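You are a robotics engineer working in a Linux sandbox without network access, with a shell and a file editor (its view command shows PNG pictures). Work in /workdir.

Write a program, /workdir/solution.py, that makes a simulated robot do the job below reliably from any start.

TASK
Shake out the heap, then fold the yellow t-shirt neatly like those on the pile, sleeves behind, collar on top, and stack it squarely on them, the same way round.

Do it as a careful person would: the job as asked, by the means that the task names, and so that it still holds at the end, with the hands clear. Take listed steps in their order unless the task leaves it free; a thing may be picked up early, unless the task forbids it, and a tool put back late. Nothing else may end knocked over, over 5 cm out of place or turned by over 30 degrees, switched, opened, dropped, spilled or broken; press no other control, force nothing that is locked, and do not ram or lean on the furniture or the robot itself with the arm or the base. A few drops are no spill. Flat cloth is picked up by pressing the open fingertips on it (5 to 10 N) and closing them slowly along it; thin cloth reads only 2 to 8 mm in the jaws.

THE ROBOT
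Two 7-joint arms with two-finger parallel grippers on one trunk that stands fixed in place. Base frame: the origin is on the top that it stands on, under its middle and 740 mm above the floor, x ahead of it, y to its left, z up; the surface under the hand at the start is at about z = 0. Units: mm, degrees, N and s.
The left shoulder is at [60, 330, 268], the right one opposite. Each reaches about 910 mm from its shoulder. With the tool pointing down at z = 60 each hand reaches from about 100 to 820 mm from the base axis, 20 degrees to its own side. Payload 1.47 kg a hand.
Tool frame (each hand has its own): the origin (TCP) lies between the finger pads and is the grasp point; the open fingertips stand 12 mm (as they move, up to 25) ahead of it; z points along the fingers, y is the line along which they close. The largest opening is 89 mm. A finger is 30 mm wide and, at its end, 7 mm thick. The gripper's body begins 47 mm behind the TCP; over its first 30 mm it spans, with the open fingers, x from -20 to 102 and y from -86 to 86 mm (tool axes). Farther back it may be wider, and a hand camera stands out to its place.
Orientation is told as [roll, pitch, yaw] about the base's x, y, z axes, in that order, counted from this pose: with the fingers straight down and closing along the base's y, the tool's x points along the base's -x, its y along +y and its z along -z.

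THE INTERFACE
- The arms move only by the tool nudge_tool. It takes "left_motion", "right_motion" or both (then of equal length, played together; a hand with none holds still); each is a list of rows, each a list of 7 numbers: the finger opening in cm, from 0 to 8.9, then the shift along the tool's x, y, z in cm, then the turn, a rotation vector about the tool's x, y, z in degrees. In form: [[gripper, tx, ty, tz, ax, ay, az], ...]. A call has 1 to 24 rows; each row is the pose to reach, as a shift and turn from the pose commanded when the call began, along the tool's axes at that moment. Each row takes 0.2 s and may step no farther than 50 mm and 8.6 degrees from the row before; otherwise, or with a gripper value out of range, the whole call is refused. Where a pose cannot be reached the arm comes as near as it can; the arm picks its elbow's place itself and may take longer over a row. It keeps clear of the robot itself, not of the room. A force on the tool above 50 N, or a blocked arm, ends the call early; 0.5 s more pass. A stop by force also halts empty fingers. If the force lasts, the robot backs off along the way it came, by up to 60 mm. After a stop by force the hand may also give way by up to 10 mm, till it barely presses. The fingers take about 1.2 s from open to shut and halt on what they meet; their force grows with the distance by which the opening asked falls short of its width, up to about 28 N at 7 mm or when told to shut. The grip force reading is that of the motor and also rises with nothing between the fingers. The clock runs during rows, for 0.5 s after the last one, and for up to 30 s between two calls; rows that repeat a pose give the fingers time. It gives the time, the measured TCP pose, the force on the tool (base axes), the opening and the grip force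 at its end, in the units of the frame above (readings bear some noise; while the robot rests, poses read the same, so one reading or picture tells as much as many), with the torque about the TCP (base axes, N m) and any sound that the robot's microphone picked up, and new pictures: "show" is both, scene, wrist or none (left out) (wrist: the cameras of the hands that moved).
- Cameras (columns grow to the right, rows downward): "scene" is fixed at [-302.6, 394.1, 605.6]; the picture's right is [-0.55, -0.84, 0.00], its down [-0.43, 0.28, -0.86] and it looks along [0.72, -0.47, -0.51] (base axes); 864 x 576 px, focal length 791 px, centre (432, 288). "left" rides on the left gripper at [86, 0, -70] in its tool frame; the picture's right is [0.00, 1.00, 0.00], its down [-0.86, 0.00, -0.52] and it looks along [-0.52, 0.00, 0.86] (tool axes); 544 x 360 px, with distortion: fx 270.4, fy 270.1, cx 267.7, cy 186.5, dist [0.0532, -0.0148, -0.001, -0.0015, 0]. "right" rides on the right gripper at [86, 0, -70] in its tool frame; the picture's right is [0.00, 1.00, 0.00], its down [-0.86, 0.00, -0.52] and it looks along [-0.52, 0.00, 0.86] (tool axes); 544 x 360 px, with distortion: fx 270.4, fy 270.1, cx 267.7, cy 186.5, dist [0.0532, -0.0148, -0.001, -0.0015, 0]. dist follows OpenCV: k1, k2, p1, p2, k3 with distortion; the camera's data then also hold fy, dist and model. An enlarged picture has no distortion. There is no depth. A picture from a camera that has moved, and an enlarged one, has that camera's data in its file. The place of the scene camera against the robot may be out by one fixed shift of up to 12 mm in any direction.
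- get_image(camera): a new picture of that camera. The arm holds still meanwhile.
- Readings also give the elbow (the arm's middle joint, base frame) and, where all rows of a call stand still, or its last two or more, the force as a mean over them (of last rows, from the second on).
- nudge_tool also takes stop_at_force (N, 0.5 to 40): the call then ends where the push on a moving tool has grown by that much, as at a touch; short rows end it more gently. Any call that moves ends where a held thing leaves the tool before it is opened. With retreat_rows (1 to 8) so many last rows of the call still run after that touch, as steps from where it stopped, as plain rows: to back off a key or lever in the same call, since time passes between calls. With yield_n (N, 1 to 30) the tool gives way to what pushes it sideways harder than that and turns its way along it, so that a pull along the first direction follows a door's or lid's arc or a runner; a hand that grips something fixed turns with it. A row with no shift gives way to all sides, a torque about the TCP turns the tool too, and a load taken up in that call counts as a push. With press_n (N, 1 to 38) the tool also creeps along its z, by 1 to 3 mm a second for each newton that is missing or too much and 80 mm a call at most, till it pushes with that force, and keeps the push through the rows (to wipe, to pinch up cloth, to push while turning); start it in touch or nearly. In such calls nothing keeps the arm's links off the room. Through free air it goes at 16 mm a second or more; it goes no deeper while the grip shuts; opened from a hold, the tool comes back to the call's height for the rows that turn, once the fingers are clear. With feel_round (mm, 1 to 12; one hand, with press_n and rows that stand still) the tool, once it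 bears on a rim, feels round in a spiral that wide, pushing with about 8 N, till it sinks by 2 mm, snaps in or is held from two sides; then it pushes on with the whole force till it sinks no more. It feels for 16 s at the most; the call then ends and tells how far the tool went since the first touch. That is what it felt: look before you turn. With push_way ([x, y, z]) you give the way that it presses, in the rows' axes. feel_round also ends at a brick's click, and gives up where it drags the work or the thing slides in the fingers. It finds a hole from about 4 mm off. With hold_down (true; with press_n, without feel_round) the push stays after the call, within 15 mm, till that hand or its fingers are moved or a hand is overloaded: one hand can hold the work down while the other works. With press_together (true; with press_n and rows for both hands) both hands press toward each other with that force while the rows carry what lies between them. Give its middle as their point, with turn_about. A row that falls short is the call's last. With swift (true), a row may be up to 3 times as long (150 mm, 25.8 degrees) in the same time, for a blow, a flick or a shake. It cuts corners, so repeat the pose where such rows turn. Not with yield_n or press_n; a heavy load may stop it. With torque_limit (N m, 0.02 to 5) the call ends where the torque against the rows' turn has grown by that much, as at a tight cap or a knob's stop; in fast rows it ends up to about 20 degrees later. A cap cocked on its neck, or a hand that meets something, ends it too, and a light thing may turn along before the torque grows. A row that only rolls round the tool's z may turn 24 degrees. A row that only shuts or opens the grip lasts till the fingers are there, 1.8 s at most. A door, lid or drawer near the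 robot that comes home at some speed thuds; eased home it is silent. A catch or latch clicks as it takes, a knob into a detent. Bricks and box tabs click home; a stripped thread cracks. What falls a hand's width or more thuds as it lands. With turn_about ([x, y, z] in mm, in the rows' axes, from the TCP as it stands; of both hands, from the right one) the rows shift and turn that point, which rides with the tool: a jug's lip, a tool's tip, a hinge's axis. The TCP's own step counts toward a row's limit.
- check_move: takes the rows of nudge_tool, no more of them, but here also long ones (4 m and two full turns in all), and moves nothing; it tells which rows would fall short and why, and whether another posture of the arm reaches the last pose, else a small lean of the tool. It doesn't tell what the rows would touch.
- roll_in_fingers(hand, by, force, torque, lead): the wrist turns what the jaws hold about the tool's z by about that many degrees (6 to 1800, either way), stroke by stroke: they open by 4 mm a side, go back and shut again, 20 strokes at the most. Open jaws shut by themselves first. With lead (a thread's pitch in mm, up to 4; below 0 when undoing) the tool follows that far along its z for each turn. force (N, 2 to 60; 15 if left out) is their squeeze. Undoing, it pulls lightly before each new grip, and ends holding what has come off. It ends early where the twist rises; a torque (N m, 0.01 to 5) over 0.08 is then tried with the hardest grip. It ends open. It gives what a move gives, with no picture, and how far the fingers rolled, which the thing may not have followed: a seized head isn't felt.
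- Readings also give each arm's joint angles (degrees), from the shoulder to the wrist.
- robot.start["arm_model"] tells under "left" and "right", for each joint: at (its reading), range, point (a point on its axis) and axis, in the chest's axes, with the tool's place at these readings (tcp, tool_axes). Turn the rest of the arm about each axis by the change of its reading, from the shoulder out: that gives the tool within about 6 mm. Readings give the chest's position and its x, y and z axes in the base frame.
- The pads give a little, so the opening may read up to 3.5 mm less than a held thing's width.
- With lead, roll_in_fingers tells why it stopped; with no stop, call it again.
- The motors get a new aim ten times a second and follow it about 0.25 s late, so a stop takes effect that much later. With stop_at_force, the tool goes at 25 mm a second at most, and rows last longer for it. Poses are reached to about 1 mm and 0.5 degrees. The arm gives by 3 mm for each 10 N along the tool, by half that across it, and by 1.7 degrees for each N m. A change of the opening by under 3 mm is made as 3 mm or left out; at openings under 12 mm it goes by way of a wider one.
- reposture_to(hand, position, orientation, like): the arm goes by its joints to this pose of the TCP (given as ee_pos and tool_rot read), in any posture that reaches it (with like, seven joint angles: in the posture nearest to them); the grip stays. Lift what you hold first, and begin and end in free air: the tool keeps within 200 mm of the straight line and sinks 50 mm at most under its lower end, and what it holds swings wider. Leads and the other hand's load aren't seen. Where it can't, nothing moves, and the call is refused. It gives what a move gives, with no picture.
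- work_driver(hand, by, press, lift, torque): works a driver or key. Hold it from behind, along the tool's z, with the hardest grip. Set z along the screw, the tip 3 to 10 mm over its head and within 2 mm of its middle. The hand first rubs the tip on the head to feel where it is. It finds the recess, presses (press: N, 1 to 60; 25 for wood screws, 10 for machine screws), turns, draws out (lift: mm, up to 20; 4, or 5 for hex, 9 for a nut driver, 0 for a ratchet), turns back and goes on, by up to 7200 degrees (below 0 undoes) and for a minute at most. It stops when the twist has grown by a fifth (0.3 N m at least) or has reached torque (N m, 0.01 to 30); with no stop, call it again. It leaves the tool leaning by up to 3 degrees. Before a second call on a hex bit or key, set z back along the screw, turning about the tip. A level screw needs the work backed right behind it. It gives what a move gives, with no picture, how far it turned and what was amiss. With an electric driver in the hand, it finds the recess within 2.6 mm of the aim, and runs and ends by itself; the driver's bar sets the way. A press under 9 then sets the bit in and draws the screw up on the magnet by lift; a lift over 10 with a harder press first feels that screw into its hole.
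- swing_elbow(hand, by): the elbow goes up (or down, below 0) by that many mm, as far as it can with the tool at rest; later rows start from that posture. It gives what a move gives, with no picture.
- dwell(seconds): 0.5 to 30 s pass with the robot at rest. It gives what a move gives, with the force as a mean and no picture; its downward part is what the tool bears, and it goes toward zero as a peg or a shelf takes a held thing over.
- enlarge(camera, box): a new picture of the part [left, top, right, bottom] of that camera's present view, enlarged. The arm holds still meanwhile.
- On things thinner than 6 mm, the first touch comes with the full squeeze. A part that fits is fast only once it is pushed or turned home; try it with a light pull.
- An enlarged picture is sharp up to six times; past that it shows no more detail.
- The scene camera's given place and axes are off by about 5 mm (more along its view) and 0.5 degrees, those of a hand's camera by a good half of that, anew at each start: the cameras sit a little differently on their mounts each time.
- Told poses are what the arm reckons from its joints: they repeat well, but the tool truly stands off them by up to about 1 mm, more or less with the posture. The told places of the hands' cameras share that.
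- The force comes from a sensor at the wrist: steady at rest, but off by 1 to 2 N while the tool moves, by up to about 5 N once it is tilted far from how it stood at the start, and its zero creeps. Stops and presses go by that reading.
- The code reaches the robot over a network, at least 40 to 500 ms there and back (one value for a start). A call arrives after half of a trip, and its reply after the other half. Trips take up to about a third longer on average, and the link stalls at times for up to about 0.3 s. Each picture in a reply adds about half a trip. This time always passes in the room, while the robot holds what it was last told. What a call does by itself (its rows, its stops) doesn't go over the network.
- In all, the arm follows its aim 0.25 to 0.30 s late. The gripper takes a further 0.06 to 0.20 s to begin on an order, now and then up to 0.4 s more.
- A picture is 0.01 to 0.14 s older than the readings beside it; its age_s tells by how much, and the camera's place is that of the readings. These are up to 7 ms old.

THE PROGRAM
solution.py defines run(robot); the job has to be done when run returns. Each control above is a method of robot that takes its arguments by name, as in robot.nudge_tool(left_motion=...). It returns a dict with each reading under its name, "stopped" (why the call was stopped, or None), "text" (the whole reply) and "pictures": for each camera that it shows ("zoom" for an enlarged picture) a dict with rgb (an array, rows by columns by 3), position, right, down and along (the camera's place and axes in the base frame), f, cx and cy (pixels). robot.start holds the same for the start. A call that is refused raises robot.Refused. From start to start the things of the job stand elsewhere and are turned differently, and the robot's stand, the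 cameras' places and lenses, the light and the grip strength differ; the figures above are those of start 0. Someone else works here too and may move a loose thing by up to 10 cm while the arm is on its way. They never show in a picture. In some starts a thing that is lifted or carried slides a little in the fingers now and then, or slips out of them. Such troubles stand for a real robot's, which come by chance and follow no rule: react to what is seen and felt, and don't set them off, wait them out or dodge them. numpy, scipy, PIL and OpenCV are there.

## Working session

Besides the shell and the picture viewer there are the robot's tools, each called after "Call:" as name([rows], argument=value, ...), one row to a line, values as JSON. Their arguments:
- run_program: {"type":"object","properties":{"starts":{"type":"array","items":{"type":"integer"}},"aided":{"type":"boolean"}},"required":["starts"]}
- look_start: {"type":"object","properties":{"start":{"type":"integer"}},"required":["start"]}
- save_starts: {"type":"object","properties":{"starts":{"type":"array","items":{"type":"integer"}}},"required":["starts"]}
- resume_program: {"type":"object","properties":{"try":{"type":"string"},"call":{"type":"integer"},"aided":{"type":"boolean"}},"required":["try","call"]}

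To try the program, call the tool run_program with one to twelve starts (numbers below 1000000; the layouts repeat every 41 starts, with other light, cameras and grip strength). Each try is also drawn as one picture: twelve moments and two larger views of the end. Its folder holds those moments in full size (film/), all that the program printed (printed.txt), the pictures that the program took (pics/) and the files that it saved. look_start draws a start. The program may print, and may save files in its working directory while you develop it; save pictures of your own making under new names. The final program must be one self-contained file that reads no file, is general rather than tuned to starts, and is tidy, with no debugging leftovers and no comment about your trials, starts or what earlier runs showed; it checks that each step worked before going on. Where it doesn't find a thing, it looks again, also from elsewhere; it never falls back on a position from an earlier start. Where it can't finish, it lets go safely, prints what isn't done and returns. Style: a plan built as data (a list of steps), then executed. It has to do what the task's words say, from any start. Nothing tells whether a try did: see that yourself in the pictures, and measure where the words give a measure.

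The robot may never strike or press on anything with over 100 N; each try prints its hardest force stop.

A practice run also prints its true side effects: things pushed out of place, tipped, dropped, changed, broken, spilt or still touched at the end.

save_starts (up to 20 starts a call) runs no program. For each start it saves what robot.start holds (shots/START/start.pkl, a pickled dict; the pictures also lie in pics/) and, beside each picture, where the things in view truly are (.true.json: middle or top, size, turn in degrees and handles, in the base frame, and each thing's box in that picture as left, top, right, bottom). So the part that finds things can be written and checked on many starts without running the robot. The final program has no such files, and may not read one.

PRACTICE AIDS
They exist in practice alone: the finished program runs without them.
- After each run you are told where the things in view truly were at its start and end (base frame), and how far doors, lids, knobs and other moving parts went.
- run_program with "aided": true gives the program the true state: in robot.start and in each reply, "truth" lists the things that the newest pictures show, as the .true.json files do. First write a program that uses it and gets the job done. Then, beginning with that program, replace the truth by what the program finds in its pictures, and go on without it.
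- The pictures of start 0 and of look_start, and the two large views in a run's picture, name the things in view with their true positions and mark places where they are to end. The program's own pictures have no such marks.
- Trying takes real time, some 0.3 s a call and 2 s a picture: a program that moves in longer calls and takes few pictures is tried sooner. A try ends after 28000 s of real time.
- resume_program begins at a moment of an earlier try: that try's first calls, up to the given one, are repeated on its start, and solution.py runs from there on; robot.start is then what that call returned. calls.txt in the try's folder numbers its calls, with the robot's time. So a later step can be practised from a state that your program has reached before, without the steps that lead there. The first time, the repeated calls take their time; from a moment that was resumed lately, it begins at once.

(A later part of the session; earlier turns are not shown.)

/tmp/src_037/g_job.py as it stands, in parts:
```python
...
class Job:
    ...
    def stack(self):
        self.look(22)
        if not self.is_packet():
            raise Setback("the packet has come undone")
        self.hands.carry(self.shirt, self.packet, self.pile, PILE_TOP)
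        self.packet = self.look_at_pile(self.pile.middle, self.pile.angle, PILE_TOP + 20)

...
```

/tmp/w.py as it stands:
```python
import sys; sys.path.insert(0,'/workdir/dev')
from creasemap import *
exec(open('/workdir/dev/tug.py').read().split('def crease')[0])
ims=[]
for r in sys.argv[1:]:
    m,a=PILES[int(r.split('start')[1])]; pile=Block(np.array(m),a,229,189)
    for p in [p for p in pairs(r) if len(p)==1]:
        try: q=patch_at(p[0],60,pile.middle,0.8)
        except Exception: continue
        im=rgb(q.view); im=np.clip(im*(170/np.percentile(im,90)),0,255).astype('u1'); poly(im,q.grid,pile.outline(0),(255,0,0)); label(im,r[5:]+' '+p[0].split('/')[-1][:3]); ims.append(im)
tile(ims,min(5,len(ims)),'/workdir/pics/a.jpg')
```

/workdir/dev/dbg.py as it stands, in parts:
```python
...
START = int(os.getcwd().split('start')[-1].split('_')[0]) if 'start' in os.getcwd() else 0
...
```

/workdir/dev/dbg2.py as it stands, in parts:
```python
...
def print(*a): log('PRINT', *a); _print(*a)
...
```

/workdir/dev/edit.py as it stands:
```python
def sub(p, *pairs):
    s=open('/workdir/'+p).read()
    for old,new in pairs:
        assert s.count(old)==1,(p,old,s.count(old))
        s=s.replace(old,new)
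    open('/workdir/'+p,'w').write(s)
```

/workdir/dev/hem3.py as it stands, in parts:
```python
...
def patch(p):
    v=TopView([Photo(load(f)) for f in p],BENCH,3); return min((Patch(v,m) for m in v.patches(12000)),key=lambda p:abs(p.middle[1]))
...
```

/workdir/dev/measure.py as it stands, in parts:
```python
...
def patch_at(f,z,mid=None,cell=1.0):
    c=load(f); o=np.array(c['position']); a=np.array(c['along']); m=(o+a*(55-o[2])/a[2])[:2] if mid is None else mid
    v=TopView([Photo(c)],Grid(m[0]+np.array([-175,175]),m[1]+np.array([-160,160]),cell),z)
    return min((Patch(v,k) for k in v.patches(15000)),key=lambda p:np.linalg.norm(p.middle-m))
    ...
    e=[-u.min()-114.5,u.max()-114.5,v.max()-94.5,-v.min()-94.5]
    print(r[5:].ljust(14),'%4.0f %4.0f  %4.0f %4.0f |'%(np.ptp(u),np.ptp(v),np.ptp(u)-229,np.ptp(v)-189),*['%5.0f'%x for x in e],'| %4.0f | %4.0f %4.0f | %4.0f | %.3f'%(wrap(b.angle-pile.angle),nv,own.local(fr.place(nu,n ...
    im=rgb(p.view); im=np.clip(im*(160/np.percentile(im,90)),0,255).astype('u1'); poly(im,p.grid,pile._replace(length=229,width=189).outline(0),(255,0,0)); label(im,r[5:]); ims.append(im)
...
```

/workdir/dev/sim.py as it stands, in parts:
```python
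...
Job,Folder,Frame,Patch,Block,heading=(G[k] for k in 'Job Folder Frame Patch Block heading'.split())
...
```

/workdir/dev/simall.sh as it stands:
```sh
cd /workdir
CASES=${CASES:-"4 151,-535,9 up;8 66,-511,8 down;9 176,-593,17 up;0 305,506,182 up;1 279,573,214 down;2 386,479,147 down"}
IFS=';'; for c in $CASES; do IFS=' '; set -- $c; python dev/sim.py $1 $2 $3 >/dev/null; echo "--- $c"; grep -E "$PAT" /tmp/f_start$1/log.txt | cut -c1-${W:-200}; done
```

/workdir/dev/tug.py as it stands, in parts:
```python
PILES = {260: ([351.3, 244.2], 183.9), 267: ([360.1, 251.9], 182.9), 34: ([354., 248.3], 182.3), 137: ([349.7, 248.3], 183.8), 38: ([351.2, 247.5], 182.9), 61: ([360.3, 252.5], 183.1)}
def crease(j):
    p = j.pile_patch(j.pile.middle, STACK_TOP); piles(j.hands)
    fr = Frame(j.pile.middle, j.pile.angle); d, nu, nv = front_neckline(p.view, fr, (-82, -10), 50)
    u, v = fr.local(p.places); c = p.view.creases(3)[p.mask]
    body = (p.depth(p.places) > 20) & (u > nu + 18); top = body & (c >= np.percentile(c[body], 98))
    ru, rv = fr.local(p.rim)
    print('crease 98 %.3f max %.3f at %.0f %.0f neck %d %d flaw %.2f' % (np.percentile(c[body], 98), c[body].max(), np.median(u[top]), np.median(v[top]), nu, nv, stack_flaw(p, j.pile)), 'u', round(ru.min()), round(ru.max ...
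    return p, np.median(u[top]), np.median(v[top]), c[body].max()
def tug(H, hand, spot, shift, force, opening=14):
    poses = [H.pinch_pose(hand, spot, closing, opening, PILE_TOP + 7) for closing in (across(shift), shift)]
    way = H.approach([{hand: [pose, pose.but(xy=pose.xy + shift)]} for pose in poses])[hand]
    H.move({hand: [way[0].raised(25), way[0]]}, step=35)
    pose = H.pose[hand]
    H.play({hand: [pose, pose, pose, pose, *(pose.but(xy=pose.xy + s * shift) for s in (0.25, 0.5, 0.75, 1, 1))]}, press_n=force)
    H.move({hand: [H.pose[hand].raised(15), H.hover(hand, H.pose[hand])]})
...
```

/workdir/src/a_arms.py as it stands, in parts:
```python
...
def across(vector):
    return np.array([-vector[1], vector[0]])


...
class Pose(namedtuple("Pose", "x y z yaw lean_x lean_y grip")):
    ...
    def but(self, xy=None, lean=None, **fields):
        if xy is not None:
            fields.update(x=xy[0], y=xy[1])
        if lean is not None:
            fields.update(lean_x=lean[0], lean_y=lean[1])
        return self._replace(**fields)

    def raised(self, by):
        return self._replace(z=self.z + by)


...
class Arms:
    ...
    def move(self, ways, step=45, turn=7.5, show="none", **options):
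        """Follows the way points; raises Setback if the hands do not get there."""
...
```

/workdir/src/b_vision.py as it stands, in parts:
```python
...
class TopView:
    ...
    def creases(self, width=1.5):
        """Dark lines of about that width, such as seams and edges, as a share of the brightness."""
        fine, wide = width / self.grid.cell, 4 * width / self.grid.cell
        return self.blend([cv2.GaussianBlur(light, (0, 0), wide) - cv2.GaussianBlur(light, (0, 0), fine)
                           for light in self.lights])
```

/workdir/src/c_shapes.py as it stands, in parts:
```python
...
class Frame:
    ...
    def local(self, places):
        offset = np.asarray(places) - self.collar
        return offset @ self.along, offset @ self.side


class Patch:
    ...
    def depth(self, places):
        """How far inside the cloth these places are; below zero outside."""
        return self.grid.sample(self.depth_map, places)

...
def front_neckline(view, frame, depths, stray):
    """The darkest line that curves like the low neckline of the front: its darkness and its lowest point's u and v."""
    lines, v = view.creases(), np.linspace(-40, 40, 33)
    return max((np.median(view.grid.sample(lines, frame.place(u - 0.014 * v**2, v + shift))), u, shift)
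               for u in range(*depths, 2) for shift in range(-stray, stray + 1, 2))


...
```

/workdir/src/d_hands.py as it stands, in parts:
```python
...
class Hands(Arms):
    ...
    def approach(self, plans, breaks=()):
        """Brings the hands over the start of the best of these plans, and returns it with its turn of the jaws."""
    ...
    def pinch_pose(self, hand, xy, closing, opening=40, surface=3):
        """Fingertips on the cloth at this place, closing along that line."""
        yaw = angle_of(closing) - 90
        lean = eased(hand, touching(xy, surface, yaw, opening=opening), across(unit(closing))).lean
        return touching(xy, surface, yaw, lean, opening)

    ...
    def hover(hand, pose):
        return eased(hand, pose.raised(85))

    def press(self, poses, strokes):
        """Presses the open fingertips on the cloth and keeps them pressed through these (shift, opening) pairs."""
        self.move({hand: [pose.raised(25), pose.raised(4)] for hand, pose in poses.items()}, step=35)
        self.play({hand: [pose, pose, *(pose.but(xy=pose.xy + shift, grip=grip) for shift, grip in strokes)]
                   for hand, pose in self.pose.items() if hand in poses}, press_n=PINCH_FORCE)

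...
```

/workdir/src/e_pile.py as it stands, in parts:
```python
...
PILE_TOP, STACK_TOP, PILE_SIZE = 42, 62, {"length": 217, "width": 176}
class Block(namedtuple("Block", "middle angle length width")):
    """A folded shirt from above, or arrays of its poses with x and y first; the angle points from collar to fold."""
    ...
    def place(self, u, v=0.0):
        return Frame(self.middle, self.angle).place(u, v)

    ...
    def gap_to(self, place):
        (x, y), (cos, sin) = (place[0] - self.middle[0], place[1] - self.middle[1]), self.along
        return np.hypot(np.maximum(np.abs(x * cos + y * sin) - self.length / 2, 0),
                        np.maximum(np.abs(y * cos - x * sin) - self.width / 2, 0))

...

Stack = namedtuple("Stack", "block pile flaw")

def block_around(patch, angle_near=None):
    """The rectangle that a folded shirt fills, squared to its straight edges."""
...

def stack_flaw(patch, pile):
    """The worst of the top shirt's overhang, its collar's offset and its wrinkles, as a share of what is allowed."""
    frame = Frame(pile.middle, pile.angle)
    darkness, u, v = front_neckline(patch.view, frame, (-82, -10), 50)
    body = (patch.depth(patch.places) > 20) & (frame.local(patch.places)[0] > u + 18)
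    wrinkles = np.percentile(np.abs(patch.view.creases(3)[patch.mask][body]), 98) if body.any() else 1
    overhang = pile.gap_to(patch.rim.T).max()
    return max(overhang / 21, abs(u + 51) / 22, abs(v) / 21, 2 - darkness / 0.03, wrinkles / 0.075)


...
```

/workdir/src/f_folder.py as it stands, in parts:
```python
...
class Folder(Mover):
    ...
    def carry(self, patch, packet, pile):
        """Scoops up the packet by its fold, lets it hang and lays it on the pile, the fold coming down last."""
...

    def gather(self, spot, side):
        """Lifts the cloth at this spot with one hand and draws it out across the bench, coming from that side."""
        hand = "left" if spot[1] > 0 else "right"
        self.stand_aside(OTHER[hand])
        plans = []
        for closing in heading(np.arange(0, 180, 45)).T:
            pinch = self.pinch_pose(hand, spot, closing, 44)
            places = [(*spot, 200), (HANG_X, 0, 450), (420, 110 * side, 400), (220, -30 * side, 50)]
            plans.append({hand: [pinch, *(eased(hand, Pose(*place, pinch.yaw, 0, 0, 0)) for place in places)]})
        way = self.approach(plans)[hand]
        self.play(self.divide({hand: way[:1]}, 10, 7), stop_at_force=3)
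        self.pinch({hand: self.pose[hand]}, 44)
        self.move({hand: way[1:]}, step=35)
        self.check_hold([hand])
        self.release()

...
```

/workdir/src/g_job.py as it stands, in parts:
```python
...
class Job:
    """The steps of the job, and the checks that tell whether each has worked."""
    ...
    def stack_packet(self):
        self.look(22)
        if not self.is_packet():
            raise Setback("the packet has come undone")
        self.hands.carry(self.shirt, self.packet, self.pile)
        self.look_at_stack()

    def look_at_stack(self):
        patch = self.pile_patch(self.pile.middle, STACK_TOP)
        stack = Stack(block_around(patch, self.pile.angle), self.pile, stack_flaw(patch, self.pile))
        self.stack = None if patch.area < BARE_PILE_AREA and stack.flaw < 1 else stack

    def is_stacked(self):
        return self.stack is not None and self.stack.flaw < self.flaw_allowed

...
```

```bash
cd /workdir && cp -r src old/src_050 && cat > /tmp/e.py <<'EOF'
from edit import sub
sub('src/e_pile.py',
('''Stack = namedtuple("Stack", "block pile flaw")''','''Stack = namedtuple("Stack", "block pile flaw creased_sides")'''),
('''def stack_flaw(patch, pile):
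    """The worst of the top shirt's overhang, its collar's offset and its wrinkles, as a share of what is allowed."""
    frame = Frame(pile.middle, pile.angle)
    darkness, u, v = front_neckline(patch.view, frame, (-82, -10), 50)
    body = (patch.depth(patch.places) > 20) & (frame.local(patch.places)[0] > u + 18)
    wrinkles = np.percentile(np.abs(patch.view.creases(3)[patch.mask][body]), 98) if body.any() else 1
    overhang = pile.gap_to(patch.rim.T).max()
    return max(overhang / 21, abs(u + 51) / 22, abs(v) / 21, 2 - darkness / 0.03, wrinkles / 0.075)
''','''def stack_on(pile, patch):
    """The top shirt; its flaw is the worst of overhang, collar offset and wrinkles, as a share of what is allowed."""
    frame = Frame(pile.middle, pile.angle)
    darkness, neck_u, neck_v = front_neckline(patch.view, frame, (-82, -10), 50)
    (u, v), lines = frame.local(patch.places), patch.view.creases(3)[patch.mask]
    body = (patch.depth(patch.places) > 20) & (u > neck_u + 18)
    wrinkles = np.percentile(np.abs(lines[body]), 98) if body.any() else 1
    overhang = pile.gap_to(patch.rim.T).max()
    flaw = max(overhang / 21, abs(neck_u + 51) / 22, abs(neck_v) / 21, 2 - darkness / 0.03, wrinkles / 0.075)
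    creased_sides = [side for side in (1, -1) if (lines[body & (side * v > 0)] > 0.085).any()]
    return Stack(block_around(patch, pile.angle), pile, flaw, creased_sides)
'''))
sub('src/f_folder.py',
('''    def gather(self, spot, side):''','''    def smooth(self, hand, pile, side):
        """Draws the stacked shirt's shoulder on that side a little away from the fold, which pulls a crease out."""
        opening, shift = 14, -16 * pile.along
        poses = [self.pinch_pose(hand, pile.place(-50, side * 62), closing, opening, PILE_TOP + 7)
                 for closing in (across(shift), shift)]
        way = self.approach([{hand: [pose, pose.but(xy=pose.xy + shift)]} for pose in poses])[hand]
        self.press({hand: way[0]}, [(share * shift, opening) for share in (0, 0, 0.25, 0.5, 0.75, 1, 1)])
        self.move({hand: [self.pose[hand].raised(15), self.hover(hand, self.pose[hand])]})

    def gather(self, spot, side):'''))
sub('src/g_job.py',
('''        self.hands.carry(self.shirt, self.packet, self.pile)
        self.look_at_stack()
''','''        self.hands.carry(self.shirt, self.packet, self.pile)
        self.look_at_stack()
        self.smooth_stack()

    def smooth_stack(self):
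        if self.stack and self.stack.creased_sides and self.stack.flaw < 1.5:
            for side in self.stack.creased_sides:
                self.hands.smooth(self.pile_hand, self.pile, side)
            self.look_at_stack()
'''),
('''        stack = Stack(block_around(patch, self.pile.angle), self.pile, stack_flaw(patch, self.pile))
''','''        stack = stack_on(self.pile, patch)
'''))
sub('dev/measure.py',("stack_flaw(patch_at(P[k+1][0],62,pile.middle,1.5),pile._replace(**PILE_SIZE)))","stack_on(pile._replace(**PILE_SIZE),patch_at(P[k+1][0],62,pile.middle,1.5)).flaw, stack_on(pile._replace(**PILE_SIZE),patch_at(P[k+1][0],62,pile.middle,1.5)).creased_sides)"))
sub('dev/tug.py',("stack_flaw(p, j.pile))","stack_on(j.pile, p).flaw)"))
EOF
PYTHONPATH=dev python /tmp/e.py && grep -rn "stack_flaw" dev src | cut -c1-120; cat > /tmp/par.py <<'EOF'
def _run(robot):
    j = Job(robot); j.pile_hand = 'left'; m, a = PILES[START]; j.pile = Block(np.array(m), a, **PILE_SIZE)
    j.look_at_stack(); print(j.stack.flaw, j.stack.creased_sides)
    j.smooth_stack(); print(j.stack.flaw, j.stack.creased_sides); crease(j)
EOF
for r in runs/04[5679]_* runs/050_*; do python dev/measure.py $r 2>/dev/null | tail -n +2| grep -v '\[\]' | cut -c1-140; done; bash dev/build.sh dev/tug.py /tmp/par.py; cat dev/sim.py | head -40
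```

```text
dev/sim.py:41:G['stack_flaw']=lambda p,b:0.5
045_start61     235  191     6    2 |    -4    11     1     1 |   -2 |    2   -1 |    6 | 0.071 arc u -40 flaw 0.94 [1, -1]
046_start137    243  193    14    4 |     5    10    -1     5 |    4 |  -22  -18 |    4 | 0.062 arc u -56 flaw 1.05 [-1]
049_start34     234  210     5   21 |     0     5    17     4 |   -0 |   -4  -11 |    6 | 0.045 arc u -54 flaw 1.05 [-1]
050_start260    245  182    16   -7 |     2    14     1    -9 |   -2 |   16   11 |    7 | 0.055 arc u -46 flaw 0.90 [1]
050_start267    243  192    14    3 |     4    10     1     2 |    3 |  -18  -14 |    5 | 0.051 arc u -48 flaw 0.76 [-1]
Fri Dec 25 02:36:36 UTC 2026
# sim.py START "x,y,angle" up|down : the whole plan on the kinematic stand-in, with drawn shapes for the shirt
import sys,os,glob,time; sys.path.insert(0,'/workdir/dev')
from fake import *
st=int(sys.argv[1]); x,y,a=eval(sys.argv[2]); S=NS(up=sys.argv[3]=='up',poly=None)
os.makedirs(f'/tmp/f_start{st}',exist_ok=True); os.chdir(f'/tmp/f_start{st}'); open('log.txt','w')
G={'__name__':'sol'}; Fake.G=G
for f in sorted(glob.glob('/workdir/src/[a-y]_*.py')): exec(compile(open(f).read(),f,'exec'),G)
Job,Folder,Frame,Patch,Block,heading=(G[k] for k in 'Job Folder Frame Patch Block heading'.split())
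S.pile=Block(np.array([x,y],float),a,215,174)
HALF=[(2,0),(0,58),(36,143),(135,205),(190,180),(185,161),(425,161)]
def shirt(F,folded=()):
    sides=[[(u,s*v) for u,v in ([(2,0),(0,58),(14,92),(425,92)] if s in folded else HALF)] for s in (1,-1)]
    S.F=F; S.folded=folded; return F.place(*np.array(sides[0]+sides[1][::-1],float).T)
def box(x0,x1,y0,y1): return np.array([(x0,y0),(x1,y0),(x1,y1),(x0,y1)],float)
S.poly=Frame((230,40 if y>0 else -10),30).place(*np.array([(-115,0),(-50,75),(50,75),(115,0),(50,-75),(-50,-75)],float).T)
def after(name,f):
    o=getattr(Folder,name)
    def g(s,*a,**k): r=o(s,*a,**k); f(r,*a,**k); return r
    setattr(Folder,name,g)
def sl(r,p,tips,d):
    S.poly=box(200,505,-160,160) if d.end[0]>d.start[0] else box(155,440,-160,160)
    if hasattr(S,'F'): S.up=False
after('shake_by_sleeves',sl)
after('shake_by_hem',lambda r,p,d,**k:setattr(S,'poly',shirt(Frame((500,0),180) if d<0 else Frame((135,0),0))))
after('drag',lambda r,*a:setattr(S,'poly',shirt(Frame((95,0),0))))
def tq(r,p,tips):
    a,b=sorted(r.values(),key=lambda p:p[0]); s=-np.sign(a[1]); S.poly=np.array([a+[-24,-10*s],b+[24,-10*s],b+[-10,200*s],a+[10,200*s]])
after('turn_by_sleeves',tq)
def fo(r,fl,way,bite,draw=0):
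    c=fl[0].crease-draw*way+13*way
    if abs(way[1])>.7: S.poly=shirt(S.F,S.folded+(int(np.sign(-way@S.F.side)),))
    else: S.poly=box(c[0]-200,c[0],-92,92) if way[0]<0 else box(c[0],c[0]+200,-92,92)
after('fold',fo)
after('push',lambda r,*a:r and setattr(S,'pile',r._replace(length=215,width=174)))
class View:
    def __init__(s,photos,grid,z=3): s.grid=grid; s.photos=photos; s.cloth=np.ones(grid.x.shape,bool)
    def patches(s,least):
        b=S.pile; ms=[s.grid.fill(S.poly),s.grid.fill(b.place(np.array([-1,1,1,-1])*b.length/2,np.array([-1,-1,1,1])*b.width/2))]
        ms=[m&s.cloth for m in ms]
        return [m for m in ms if m.sum()*s.grid.cell**2>least]
```

Call:
resume_program(try="050_start267", call=154, aided=true)

```text
start 267: the program ran to its end; ended at 389 s after 11 calls; force stops 0; side effects: tee pile was pushed out of place; picture: runs/054_start267/film.png
truly, at the start (base frame, mm): yellow t-shirt middle [209.0, 48.0, 32.0], its own corners (two of the hem, then the upper outer ends) [[213.0, -31.0, 1.0], [204.0, 41.0, 1.0], [307.0, 97.0, 1.0], [132.0, -7.0, 1.0]], the middle of its top edge [231.0, 132.0, 5.0], 21% lying open; folded yellow t-shirt middle [290.0, 501.0, 31.0], turned -117.0 degrees; folded yellow t-shirt middle [298.0, 505.0, 10.0], turned -120.0 degrees
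truly, at the end (base frame, mm): yellow t-shirt middle [341.0, 250.0, 56.0], its own corners (two of the hem, then the upper outer ends) [[406.0, 300.0, 46.0], [412.0, 195.0, 46.0], [376.0, 208.0, 56.0], [353.0, 281.0, 62.0]], the middle of its top edge [475.0, 267.0, 43.0], 29% lying open; folded yellow t-shirt middle [363.0, 249.0, 31.0], turned -87.0 degrees; folded yellow t-shirt middle [367.0, 251.0, 10.0], turned -91.0 degrees
0.8571428571428571 [-1]
0.6774844376423623 []
crease 98 0.036 max 0.064 at -24 47 neck -54 -14 flaw 0.67 u -120 122 v -94 93
```

```bash
cd /workdir && r=$(ls -d runs/05*_start267 | tail -1); grep -E "press_n|truth|piles|room" $r/log.txt | cut -c1-250; python /tmp/w.py $r; grep -n "STACK\|===== stack" -B2 runs/046_start137/log.txt | cut -c1-150; tail -22 runs/046_start137/calls.txt | tr '\n' ';'
```

```text
    truth [[403.0, 301.0, 46.0], [411.0, 195.0, 46.0], [375.0, 208.0, 56.0], [350.0, 279.0, 63.0]] box [[238.0, 330.0, 66.0], [259.0, 150.0, 67.0], [472.0, 180.0, 47.0], [452.0, 339.0, 46.0]] neck [467.0, 270.0, 43.0] open 0.3 top 83.0
#6 [940s t=379.5] nudge {'press_n': 8}  | l [423, 317, 71] [0, 0, -177] F[-2.7, -0.4, 5.8] w13.9 e97 j-5,-3,7,150,1,33,4
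    truth [[406.0, 300.0, 46.0], [412.0, 195.0, 46.0], [376.0, 208.0, 56.0], [353.0, 281.0, 62.0]] box [[238.0, 333.0, 64.0], [260.0, 154.0, 64.0], [473.0, 177.0, 44.0], [461.0, 338.0, 42.0]] neck [475.0, 267.0, 43.0] open 0.3 top 84.0
    truth [[406.0, 300.0, 46.0], [412.0, 195.0, 46.0], [376.0, 208.0, 56.0], [353.0, 281.0, 62.0]] box [[238.0, 333.0, 64.0], [260.0, 154.0, 64.0], [473.0, 177.0, 44.0], [461.0, 338.0, 42.0]] neck [475.0, 267.0, 43.0] open 0.3 top 84.0
174-PACKET True 217.5 178.7 93.7
175-CHECK push the pile near ok
176:===== stack the shirt
--
290-    piles [([354.0, 248.0, 31.0], -176.0), ([366.0, 252.0, 10.0], -180.0)]
291-    truth [[403.0, 290.0, 45.0], [407.0, 216.0, 46.0], [387.0, 252.0, 47.0], [355.0, 285.0, 61.0]] box [[229.0, 319.0, 67.0], [252.0, 152.0, 65.0]
292:STACK [347.1, 248.6] -172.4 236.8 182.9 over 104.8
172 414.5 s nudge_tool;173 417.2 s nudge_tool;174 419.4 s nudge_tool;175 422.5 s nudge_tool;176 424.7 s nudge_tool;177 427.5 s nudge_tool;178 429.2 s nudge_tool;179 432.5 s nudge_tool;180 434.8 s nudge_tool;181 437.6 s nudge_tool;182 439.6 s nudge_tool;183 444.0 s nudge_tool;184 445.7 s nudge_tool;185 448.6 s nudge_tool;186 451.0 s nudge_tool;187 453.7 s nudge_tool;188 455.4 s nudge_tool;189 458.9 s nudge_tool;190 459.1 s check_move;191 463.7 s nudge_tool;192 469.6 s reposture_to;193 471.3 s nudge_tool;
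```

View /workdir/pics/a.jpg

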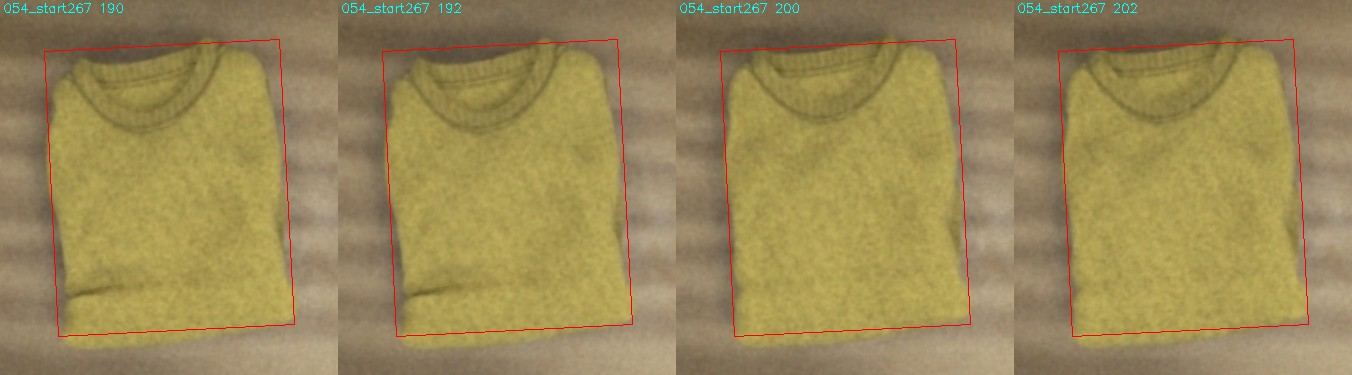

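```bash
cd /workdir && sed -n 36,60p dev/sim.py | cut -c1-200; sed -i "s/^G\['stack_flaw'\]=lambda p,b:0.5/G['stack_on']=lambda b,p:G['Stack'](G['block_around'](p,b.angle),b,0.5,[1,-1])/" dev/sim.py; X=v4 PAT='why|PRINT|FAILED|Error|END|LEFT|Trace' bash dev/simall.sh; for s in 4 8 9 0 1 2; do echo "-- $s"; awk '/^STACK/{n++} n==1' /tmp/f_start$s/log.txt | grep -E "rooms|press_n" | cut -c1-150; done; tail -32 runs/049_start34/calls.txt | tr '\n' ';'
```

```text
    def __init__(s,photos,grid,z=3): s.grid=grid; s.photos=photos; s.cloth=np.ones(grid.x.shape,bool)
    def patches(s,least):
        b=S.pile; ms=[s.grid.fill(S.poly),s.grid.fill(b.place(np.array([-1,1,1,-1])*b.length/2,np.array([-1,-1,1,1])*b.width/2))]
        ms=[m&s.cloth for m in ms]
        return [m for m in ms if m.sum()*s.grid.cell**2>least]
G['stack_flaw']=lambda p,b:0.5
G['table_end']=lambda p:480 if y>0 else 330
def ca(r,*a): S.poly=box(900,901,0,1)
after('carry',ca)
G['TopView']=View; G['Photo']=lambda p:p
G['collar_lines']=lambda p,b:[3,1] if abs(G['wrap'](b.angle-S.pile.angle))<90 else [1,3]
Job.shows_front=lambda j:S.up
Folder.collar_offset=lambda s,p:float(os.environ.get('OFF',30))
for f in ('dbg','dbg2',*os.environ.get('X','').split()): exec(compile(open(f'/workdir/dev/{f}.py').read(),f,'exec'),G)
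if 'PILE' in os.environ:
    G['PLAN'][:]=[s for s in G['PLAN'] if 'pile' in s.name]; Job.is_packet=lambda j:True; G['MOST_SETBACKS']=1
    G['PLAN'].insert(2,G['Step']('stack',lambda j:(ca(0),j.look_at_stack()),lambda j:True))
G['Spy'].shirt=lambda s:None
G['run'](Fake(st,[pairs('/workdir/runs/011_start4')[1]]))
--- 4 151,-535,9 up
END
--- 8 66,-511,8 down
END
--- 9 176,-593,17 up
END
--- 0 305,506,182 up
END
--- 1 279,573,214 down
END
--- 2 386,479,147 down
END
-- 4
    rooms [6, 1, -4, -12, 36] 0.0s
#149 [8s t=266.4] nudge {'press_n': 8}  | r [274, -178, 78] [0, 0, -5] F[0.0, 0.0, 0.0] w14.0 e-28 j19,-27,20,169,15,37,-150
#154 [8s t=275.0] nudge {'press_n': 8}  | r [270, -302, 81] [0, -12, 175] F[0.0, 0.0, 0.0] w14.0 e-37 j-27,-33,37,167,25,56,-9
-- 8
    rooms [12, 1, 2, -10, 35] 0.0s
#111 [7s t=187.8] nudge {'press_n': 8}  | r [272, -182, 78] [0, 0, -4] F[0.0, 0.0, 0.0] w14.0 e-33 j19,-28,20,169,15,38,-151
#116 [7s t=196.4] nudge {'press_n': 8}  | r [268, -306, 81] [0, -12, 176] F[0.0, 0.0, 0.0] w14.0 e-39 j-27,-33,36,167,25,56,-10
-- 9
    rooms [16, 5, 7, -6, 35] 0.0s
#148 [8s t=266.6] nudge {'press_n': 8}  | r [275, -181, 78] [0, 0, -4] F[0.0, 0.0, 0.0] w14.0 e-29 j18,-27,20,169,15,37,-151
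#153 [8s t=275.2] nudge {'press_n': 8}  | r [271, -305, 80] [0, -10, 176] F[0.0, 0.0, 0.0] w14.0 e-47 j-26,-35,36,169,27,55,-11
-- 0
#137 [4s t=243.8] nudge {'press_n': 8}  | l [424, 192, 78] [0, 0, 3] F[0.0, 0.0, 0.0] w14.0 e110 j11,0,10,145,0,35,-156
#142 [4s t=252.4] nudge {'press_n': 8}  | l [417, 316, 78] [0, 0, -177] F[0.0, 0.0, 0.0] w14.0 e85 j-21,-6,24,151,4,34,2
-- 1
#152 [4s t=272.5] nudge {'press_n': 8}  | l [424, 191, 78] [0, 0, 3] F[0.0, 0.0, 0.0] w14.0 e110 j11,0,10,145,0,35,-156
#157 [4s t=281.1] nudge {'press_n': 8}  | l [418, 315, 78] [0, 0, -177] F[0.0, 0.0, 0.0] w14.0 e85 j-21,-6,24,151,4,34,2
-- 2
#150 [4s t=269.8] nudge {'press_n': 8}  | l [422, 192, 78] [0, 0, 3] F[0.0, 0.0, 0.0] w14.0 e108 j11,0,10,145,0,35,-156
#155 [4s t=278.4] nudge {'press_n': 8}  | l [415, 315, 78] [0, 0, -177] F[0.0, 0.0, 0.0] w14.0 e83 j-22,-6,25,152,5,34,2
111 249.9 s reposture_to;112 250.1 s check_move;113 251.6 s nudge_tool;114 255.7 s nudge_tool;115 257.8 s reposture_to;116 258.7 s nudge_tool;117 259.0 s check_move;118 260.7 s nudge_tool;119 262.9 s reposture_to;120 263.8 s check_move;121 269.3 s nudge_tool;122 270.7 s nudge_tool;123 272.2 s nudge_tool;124 274.3 s nudge_tool;125 277.6 s nudge_tool;126 282.1 s nudge_tool;127 285.2 s nudge_tool;128 288.9 s nudge_tool;129 293.2 s nudge_tool;130 296.5 s nudge_tool;131 296.7 s check_move;132 301.2 s nudge_tool;133 307.0 s reposture_to;134 308.7 s nudge_tool;135 309.9 s reposture_to;136 310.8 s nudge_tool;137 314.7 s reposture_to;138 314.9 s check_move;139 316.4 s nudge_tool;140 320.5 s nudge_tool;141 322.8 s reposture_to;142 323.7 s nudge_tool;
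```

Call:
resume_program(try="049_start34", call=134, aided=true)

```text
start 34: the program ran to its end; ended at 328 s after 11 calls; force stops 0; side effects: tee pile was pushed out of place; picture: runs/055_start34/film.png
truly, at the start (base frame, mm): yellow t-shirt middle [227.0, 42.0, 32.0], its own corners (two of the hem, then the upper outer ends) [[223.0, 121.0, 1.0], [232.0, 49.0, 1.0], [129.0, -7.0, 1.0], [304.0, 97.0, 1.0]], the middle of its top edge [205.0, -42.0, 5.0], 20% lying open; folded yellow t-shirt middle [371.0, 503.0, 31.0], turned -113.0 degrees; folded yellow t-shirt middle [380.0, 508.0, 10.0], turned -116.0 degrees
truly, at the end (base frame, mm): yellow t-shirt middle [344.0, 244.0, 54.0], its own corners (two of the hem, then the upper outer ends) [[425.0, 303.0, 46.0], [401.0, 169.0, 56.0], [391.0, 239.0, 51.0], [377.0, 262.0, 57.0]], the middle of its top edge [473.0, 252.0, 36.0], 33% lying open; folded yellow t-shirt middle [353.0, 249.0, 31.0], turned -88.0 degrees; folded yellow t-shirt middle [363.0, 251.0, 10.0], turned -91.0 degrees
1.0543004360913 [-1]
1.0543004360913 []
crease 98 0.034 max 0.067 at -15 -38 neck -62 2 flaw 1.05 u -115 115 v -97 110
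```

```bash
cd /workdir && r=$(ls -d runs/05*_start34 | tail -1); grep -E "press_n|truth|piles|room" $r/log.txt | cut -c1-250; python /tmp/w.py $r
```

```text
    piles [([353.0, 249.0, 31.0], -178.0), ([363.0, 251.0, 10.0], 179.0)]
    truth [[418.0, 302.0, 46.0], [399.0, 169.0, 56.0], [390.0, 238.0, 50.0], [371.0, 261.0, 59.0]] box [[241.0, 333.0, 74.0], [245.0, 148.0, 69.0], [462.0, 146.0, 44.0], [443.0, 355.0, 45.0]] neck [466.0, 256.0, 43.0] open 0.3 top 77.0
#6 [867s t=318.3] nudge {'press_n': 8}  | l [417, 313, 74] [0, 0, -178] F[-2.6, -0.5, 6.9] w13.7 e89 j-5,-4,8,151,1,34,4
    piles [([353.0, 249.0, 31.0], -178.0), ([363.0, 251.0, 10.0], 179.0)]
    truth [[425.0, 303.0, 46.0], [401.0, 169.0, 56.0], [391.0, 239.0, 51.0], [377.0, 262.0, 57.0]] box [[247.0, 336.0, 64.0], [246.0, 155.0, 67.0], [464.0, 143.0, 41.0], [455.0, 352.0, 38.0]] neck [473.0, 252.0, 36.0] open 0.3 top 76.0
    piles [([353.0, 249.0, 31.0], -178.0), ([363.0, 251.0, 10.0], 179.0)]
    truth [[425.0, 303.0, 46.0], [401.0, 169.0, 56.0], [391.0, 239.0, 51.0], [377.0, 262.0, 57.0]] box [[247.0, 336.0, 64.0], [246.0, 155.0, 67.0], [464.0, 143.0, 41.0], [455.0, 352.0, 38.0]] neck [473.0, 252.0, 36.0] open 0.3 top 76.0
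```

View /workdir/pics/a.jpg

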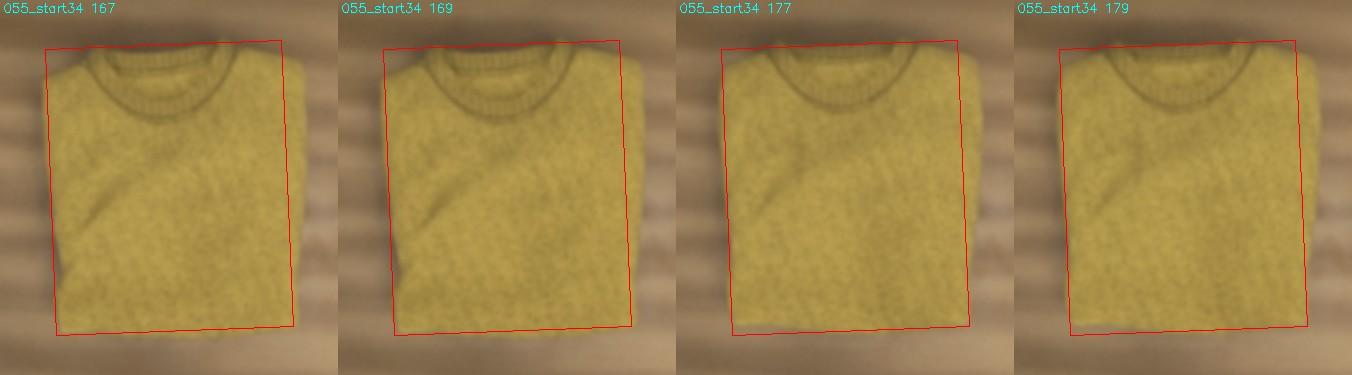

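```bash
cd /workdir && cat > /tmp/e.py <<'EOF'
from edit import sub
sub('src/g_job.py',
('''    def smooth_stack(self):
''','''    def smooth_stack(self):
        """Pulls the creases out of a shirt that otherwise lies about right."""
'''))
EOF
PYTHONPATH=dev python /tmp/e.py && cat src/[a-y]_*.py > solution.py && python -c "import ast;ast.parse(open('solution.py').read())" && awk 'length>120' solution.py; python -m pyflakes solution.py 2>/dev/null; diff old/final_050.py solution.py; cp solution.py old/final_056.py
```

```text
753c753
< Stack = namedtuple("Stack", "block pile flaw")
---
> Stack = namedtuple("Stack", "block pile flaw creased_sides")
781,782c781,782
< def stack_flaw(patch, pile):
<     """The worst of the top shirt's overhang, its collar's offset and its wrinkles, as a share of what is allowed."""
---
> def stack_on(pile, patch):
>     """The top shirt; its flaw is the worst of overhang, collar offset and wrinkles, as a share of what is allowed."""
784,786c784,787
<     darkness, u, v = front_neckline(patch.view, frame, (-82, -10), 50)
<     body = (patch.depth(patch.places) > 20) & (frame.local(patch.places)[0] > u + 18)
<     wrinkles = np.percentile(np.abs(patch.view.creases(3)[patch.mask][body]), 98) if body.any() else 1
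---
>     darkness, neck_u, neck_v = front_neckline(patch.view, frame, (-82, -10), 50)
>     (u, v), lines = frame.local(patch.places), patch.view.creases(3)[patch.mask]
>     body = (patch.depth(patch.places) > 20) & (u > neck_u + 18)
>     wrinkles = np.percentile(np.abs(lines[body]), 98) if body.any() else 1
788c789,791
<     return max(overhang / 21, abs(u + 51) / 22, abs(v) / 21, 2 - darkness / 0.03, wrinkles / 0.075)
---
>     flaw = max(overhang / 21, abs(neck_u + 51) / 22, abs(neck_v) / 21, 2 - darkness / 0.03, wrinkles / 0.075)
>     creased_sides = [side for side in (1, -1) if (lines[body & (side * v > 0)] > 0.085).any()]
>     return Stack(block_around(patch, pile.angle), pile, flaw, creased_sides)
1164a1168,1176
>     def smooth(self, hand, pile, side):
>         """Draws the stacked shirt's shoulder on that side a little away from the fold, which pulls a crease out."""
>         opening, shift = 14, -16 * pile.along
>         poses = [self.pinch_pose(hand, pile.place(-50, side * 62), closing, opening, PILE_TOP + 7)
>                  for closing in (across(shift), shift)]
>         way = self.approach([{hand: [pose, pose.but(xy=pose.xy + shift)]} for pose in poses])[hand]
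>         self.press({hand: way[0]}, [(share * shift, opening) for share in (0, 0, 0.25, 0.5, 0.75, 1, 1)])
>         self.move({hand: [self.pose[hand].raised(15), self.hover(hand, self.pose[hand])]})
> 
1400a1413,1420
>         self.smooth_stack()
> 
>     def smooth_stack(self):
>         """Pulls the creases out of a shirt that otherwise lies about right."""
>         if self.stack and self.stack.creased_sides and self.stack.flaw < 1.5:
>             for side in self.stack.creased_sides:
>                 self.hands.smooth(self.pile_hand, self.pile, side)
>             self.look_at_stack()
1404c1424
<         stack = Stack(block_around(patch, self.pile.angle), self.pile, stack_flaw(patch, self.pile))
---
>         stack = stack_on(self.pile, patch)
```

Call:
run_program(starts=[289,290,291,293,296,299,305,306,309,311,312,316])

```text
start 289: the program ran to its end; ended at 400 s after 164 calls; force stops 0; side effects: none; picture: runs/056_start289/film.png
truly, at the start (base frame, mm): yellow t-shirt middle [209.0, 48.0, 32.0], its own corners (two of the hem, then the upper outer ends) [[213.0, -31.0, 1.0], [204.0, 41.0, 1.0], [307.0, 98.0, 1.0], [132.0, -7.0, 1.0]], the middle of its top edge [231.0, 132.0, 5.0], 21% lying open
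truly, at the end (base frame, mm): yellow t-shirt middle [325.0, 537.0, 56.0], its own corners (two of the hem, then the upper outer ends) [[413.0, 540.0, 48.0], [348.0, 461.0, 55.0], [349.0, 472.0, 48.0], [343.0, 559.0, 62.0]], the middle of its top edge [435.0, 468.0, 43.0], 29% lying open; folded yellow t-shirt middle [347.0, 521.0, 31.0], turned -122.0 degrees; folded yellow t-shirt middle [347.0, 523.0, 10.0], turned -123.0 degrees

start 290: the program ran to its end; ended at 315 s after 141 calls; force stops 0; side effects: none; picture: runs/056_start290/film.png
truly, at the start (base frame, mm): yellow t-shirt middle [227.0, 42.0, 32.0], its own corners (two of the hem, then the upper outer ends) [[223.0, 121.0, 1.0], [232.0, 49.0, 1.0], [129.0, -7.0, 1.0], [304.0, 97.0, 1.0]], the middle of its top edge [205.0, -42.0, 5.0], 20% lying open; folded yellow t-shirt middle [349.0, 562.0, 31.0], turned -105.0 degrees; folded yellow t-shirt middle [359.0, 562.0, 10.0], turned -107.0 degrees
truly, at the end (base frame, mm): yellow t-shirt middle [348.0, 575.0, 56.0], its own corners (two of the hem, then the upper outer ends) [[408.0, 612.0, 45.0], [396.0, 509.0, 46.0], [378.0, 571.0, 52.0], [393.0, 572.0, 64.0]], the middle of its top edge [478.0, 532.0, 35.0], 31% lying open; folded yellow t-shirt middle [362.0, 561.0, 31.0], turned -103.0 degrees; folded yellow t-shirt middle [368.0, 554.0, 10.0], turned -103.0 degrees

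start 291: the program ran to its end; ended at 298 s after 120 calls; force stops 0; side effects: none; picture: runs/056_start291/film.png
truly, at the start (base frame, mm): yellow t-shirt middle [223.0, 8.0, 32.0], its own corners (two of the hem, then the upper outer ends) [[227.0, -71.0, 1.0], [218.0, 1.0, 1.0], [321.0, 57.0, 1.0], [146.0, -47.0, 1.0]], the middle of its top edge [245.0, 92.0, 5.0], 20% lying open
truly, at the end (base frame, mm): yellow t-shirt middle [165.0, -539.0, 55.0], its own corners (two of the hem, then the upper outer ends) [[110.0, -564.0, 61.0], [84.0, -496.0, 54.0], [144.0, -547.0, 57.0], [104.0, -537.0, 58.0]], the middle of its top edge [51.0, -558.0, 43.0], 30% lying open; folded yellow t-shirt middle [155.0, -543.0, 31.0], turned 97.0 degrees; folded yellow t-shirt middle [148.0, -547.0, 10.0], turned 96.0 degrees

start 293: the program ran to its end; ended at 338 s after 140 calls; force stops 0; side effects: none; picture: runs/056_start293/film.png
truly, at the start (base frame, mm): yellow t-shirt middle [227.0, 42.0, 32.0], its own corners (two of the hem, then the upper outer ends) [[223.0, 121.0, 1.0], [232.0, 49.0, 1.0], [129.0, -7.0, 1.0], [304.0, 97.0, 1.0]], the middle of its top edge [205.0, -42.0, 5.0], 20% lying open; folded yellow t-shirt middle [288.0, 511.0, 31.0], turned -63.0 degrees
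truly, at the end (base frame, mm): yellow t-shirt middle [258.0, 493.0, 55.0], its own corners (two of the hem, then the upper outer ends) [[318.0, 587.0, 45.0], [359.0, 505.0, 44.0], [276.0, 463.0, 53.0], [243.0, 504.0, 54.0]], the middle of its top edge [357.0, 559.0, 43.0], 27% lying open; folded yellow t-shirt middle [286.0, 509.0, 31.0], turned -60.0 degrees; folded yellow t-shirt middle [294.0, 508.0, 10.0], turned -62.0 degrees

start 296: the program ran to its end; ended at 389 s after 158 calls; force stops 0; side effects: none; picture: runs/056_start296/film.png
truly, at the start (base frame, mm): yellow t-shirt middle [241.0, 2.0, 32.0], its own corners (two of the hem, then the upper outer ends) [[237.0, 81.0, 1.0], [246.0, 9.0, 1.0], [143.0, -47.0, 1.0], [318.0, 57.0, 1.0]], the middle of its top edge [219.0, -82.0, 5.0], 21% lying open
truly, at the end (base frame, mm): yellow t-shirt middle [124.0, -576.0, 55.0], its own corners (two of the hem, then the upper outer ends) [[34.0, -569.0, 53.0], [53.0, -528.0, 54.0], [126.0, -550.0, 55.0], [93.0, -606.0, 54.0]], the middle of its top edge [10.0, -556.0, 43.0], 28% lying open; folded yellow t-shirt middle [110.0, -582.0, 31.0], turned 77.0 degrees; folded yellow t-shirt middle [107.0, -574.0, 10.0], turned 76.0 degrees

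start 299: the program ran to its end; ended at 359 s after 140 calls; force stops 0; side effects: none; picture: runs/056_start299/film.png
truly, at the start (base frame, mm): yellow t-shirt middle [227.0, 42.0, 32.0], its own corners (two of the hem, then the upper outer ends) [[223.0, 121.0, 1.0], [232.0, 49.0, 1.0], [129.0, -7.0, 1.0], [304.0, 97.0, 1.0]], the middle of its top edge [205.0, -42.0, 5.0], 20% lying open; folded yellow t-shirt middle [386.0, 494.0, 31.0], turned -123.0 degrees; folded yellow t-shirt middle [394.0, 496.0, 10.0], turned -125.0 degrees
truly, at the end (base frame, mm): yellow t-shirt middle [383.0, 505.0, 54.0], its own corners (two of the hem, then the upper outer ends) [[468.0, 519.0, 55.0], [425.0, 435.0, 52.0], [378.0, 462.0, 60.0], [427.0, 530.0, 58.0]], the middle of its top edge [493.0, 431.0, 39.0], 31% lying open; folded yellow t-shirt middle [392.0, 492.0, 31.0], turned -120.0 degrees

start 305: the program ran to its end; ended at 299 s after 129 calls; force stops 0; side effects: none; picture: runs/056_start305/film.png
truly, at the start (base frame, mm): yellow t-shirt middle [223.0, 8.0, 32.0], its own corners (two of the hem, then the upper outer ends) [[227.0, -71.0, 1.0], [218.0, 1.0, 1.0], [321.0, 57.0, 1.0], [146.0, -47.0, 1.0]], the middle of its top edge [245.0, 92.0, 5.0], 20% lying open
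truly, at the end (base frame, mm): yellow t-shirt middle [81.0, -525.0, 55.0], its own corners (two of the hem, then the upper outer ends) [[34.0, -570.0, 57.0], [21.0, -489.0, 53.0], [60.0, -514.0, 60.0], [23.0, -549.0, 58.0]], the middle of its top edge [-37.0, -495.0, 43.0], 29% lying open; folded yellow t-shirt middle [75.0, -507.0, 31.0], turned 81.0 degrees; folded yellow t-shirt middle [70.0, -500.0, 10.0], turned 81.0 degrees

start 306: the program ran to its end; ended at 869 s after 371 calls; force stops 0; side effects: none; picture: runs/056_start306/film.png
truly, at the start (base frame, mm): yellow t-shirt middle [227.0, 42.0, 32.0], its own corners (two of the hem, then the upper outer ends) [[223.0, 121.0, 1.0], [232.0, 49.0, 1.0], [129.0, -7.0, 1.0], [304.0, 97.0, 1.0]], the middle of its top edge [205.0, -42.0, 5.0], 20% lying open; folded yellow t-shirt middle [361.0, 521.0, 31.0], turned -86.0 degrees; folded yellow t-shirt middle [373.0, 528.0, 10.0], turned -89.0 degrees
truly, at the end (base frame, mm): yellow t-shirt middle [343.0, 514.0, 55.0], its own corners (two of the hem, then the upper outer ends) [[411.0, 587.0, 44.0], [408.0, 497.0, 58.0], [387.0, 502.0, 63.0], [397.0, 518.0, 57.0]], the middle of its top edge [468.0, 527.0, 43.0], 32% lying open
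stack the shirt: it has not come out right
shake out the heap: it has not come out right
spread the shirt: it has not come out right
spread the shirt: it has not come out right
shake out the heap: it has not come out right

start 309: the program ran to its end; ended at 388 s after 149 calls; force stops 0; side effects: none; picture: runs/056_start309/film.png
truly, at the start (base frame, mm): yellow t-shirt middle [227.0, 42.0, 32.0], its own corners (two of the hem, then the upper outer ends) [[223.0, 121.0, 1.0], [232.0, 49.0, 1.0], [129.0, -7.0, 1.0], [304.0, 97.0, 1.0]], the middle of its top edge [205.0, -42.0, 5.0], 20% lying open; folded yellow t-shirt middle [348.0, 547.0, 31.0], turned -114.0 degrees; folded yellow t-shirt middle [357.0, 552.0, 10.0], turned -117.0 degrees
truly, at the end (base frame, mm): yellow t-shirt middle [355.0, 558.0, 56.0], its own corners (two of the hem, then the upper outer ends) [[407.0, 574.0, 58.0], [402.0, 494.0, 48.0], [395.0, 556.0, 50.0], [374.0, 576.0, 60.0]], the middle of its top edge [477.0, 512.0, 39.0], 31% lying open; folded yellow t-shirt middle [361.0, 544.0, 31.0], turned -112.0 degrees

start 311: the program ran to its end; ended at 366 s after 157 calls; force stops 0; side effects: none; picture: runs/056_start311/film.png
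truly, at the start (base frame, mm): yellow t-shirt middle [209.0, 48.0, 32.0], its own corners (two of the hem, then the upper outer ends) [[213.0, -31.0, 1.0], [204.0, 41.0, 1.0], [307.0, 97.0, 1.0], [132.0, -7.0, 1.0]], the middle of its top edge [231.0, 132.0, 5.0], 21% lying open; folded yellow t-shirt middle [302.0, 549.0, 31.0], turned -76.0 degrees
truly, at the end (base frame, mm): yellow t-shirt middle [282.0, 560.0, 54.0], its own corners (two of the hem, then the upper outer ends) [[332.0, 635.0, 46.0], [361.0, 534.0, 46.0], [339.0, 529.0, 51.0], [313.0, 597.0, 53.0]], the middle of its top edge [409.0, 592.0, 37.0], 31% lying open; folded yellow t-shirt middle [296.0, 552.0, 31.0], turned -74.0 degrees; folded yellow t-shirt middle [305.0, 557.0, 10.0], turned -75.0 degrees

start 312: the program ran to its end; ended at 298 s after 138 calls; force stops 0; side effects: none; picture: runs/056_start312/film.png
truly, at the start (base frame, mm): yellow t-shirt middle [227.0, 42.0, 32.0], its own corners (two of the hem, then the upper outer ends) [[223.0, 121.0, 1.0], [232.0, 49.0, 1.0], [129.0, -7.0, 1.0], [304.0, 97.0, 1.0]], the middle of its top edge [205.0, -42.0, 5.0], 20% lying open; folded yellow t-shirt middle [311.0, 483.0, 31.0], turned -72.0 degrees; folded yellow t-shirt middle [320.0, 494.0, 10.0], turned -74.0 degrees
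truly, at the end (base frame, mm): yellow t-shirt middle [296.0, 481.0, 55.0], its own corners (two of the hem, then the upper outer ends) [[343.0, 543.0, 46.0], [369.0, 437.0, 58.0], [342.0, 493.0, 59.0], [348.0, 541.0, 58.0]], the middle of its top edge [416.0, 534.0, 35.0], 33% lying open

start 316: the program ran to its end; ended at 935 s after 411 calls; force stops 0; side effects: none; picture: runs/056_start316/film.png
truly, at the start (base frame, mm): yellow t-shirt middle [223.0, 8.0, 32.0], its own corners (two of the hem, then the upper outer ends) [[227.0, -71.0, 1.0], [218.0, 1.0, 1.0], [321.0, 57.0, 1.0], [146.0, -47.0, 1.0]], the middle of its top edge [245.0, 92.0, 5.0], 20% lying open
truly, at the end (base frame, mm): yellow t-shirt middle [105.0, -581.0, 55.0], its own corners (two of the hem, then the upper outer ends) [[13.0, -576.0, 53.0], [63.0, -518.0, 58.0], [79.0, -520.0, 52.0], [69.0, -561.0, 55.0]], the middle of its top edge [-11.0, -556.0, 41.0], 29% lying open; folded yellow t-shirt middle [99.0, -588.0, 31.0], turned 75.0 degrees; folded yellow t-shirt middle [95.0, -582.0, 10.0], turned 75.0 degrees
turn it face down: it has not come out right
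spread the shirt: it has not come out right
spread the shirt: it has not come out right
stack the shirt: it has not come out right
shake out the heap: it has not come out right
turn it face down: it has not come out right
spread the shirt: it has not come out right
spread the shirt: it has not come out right
```

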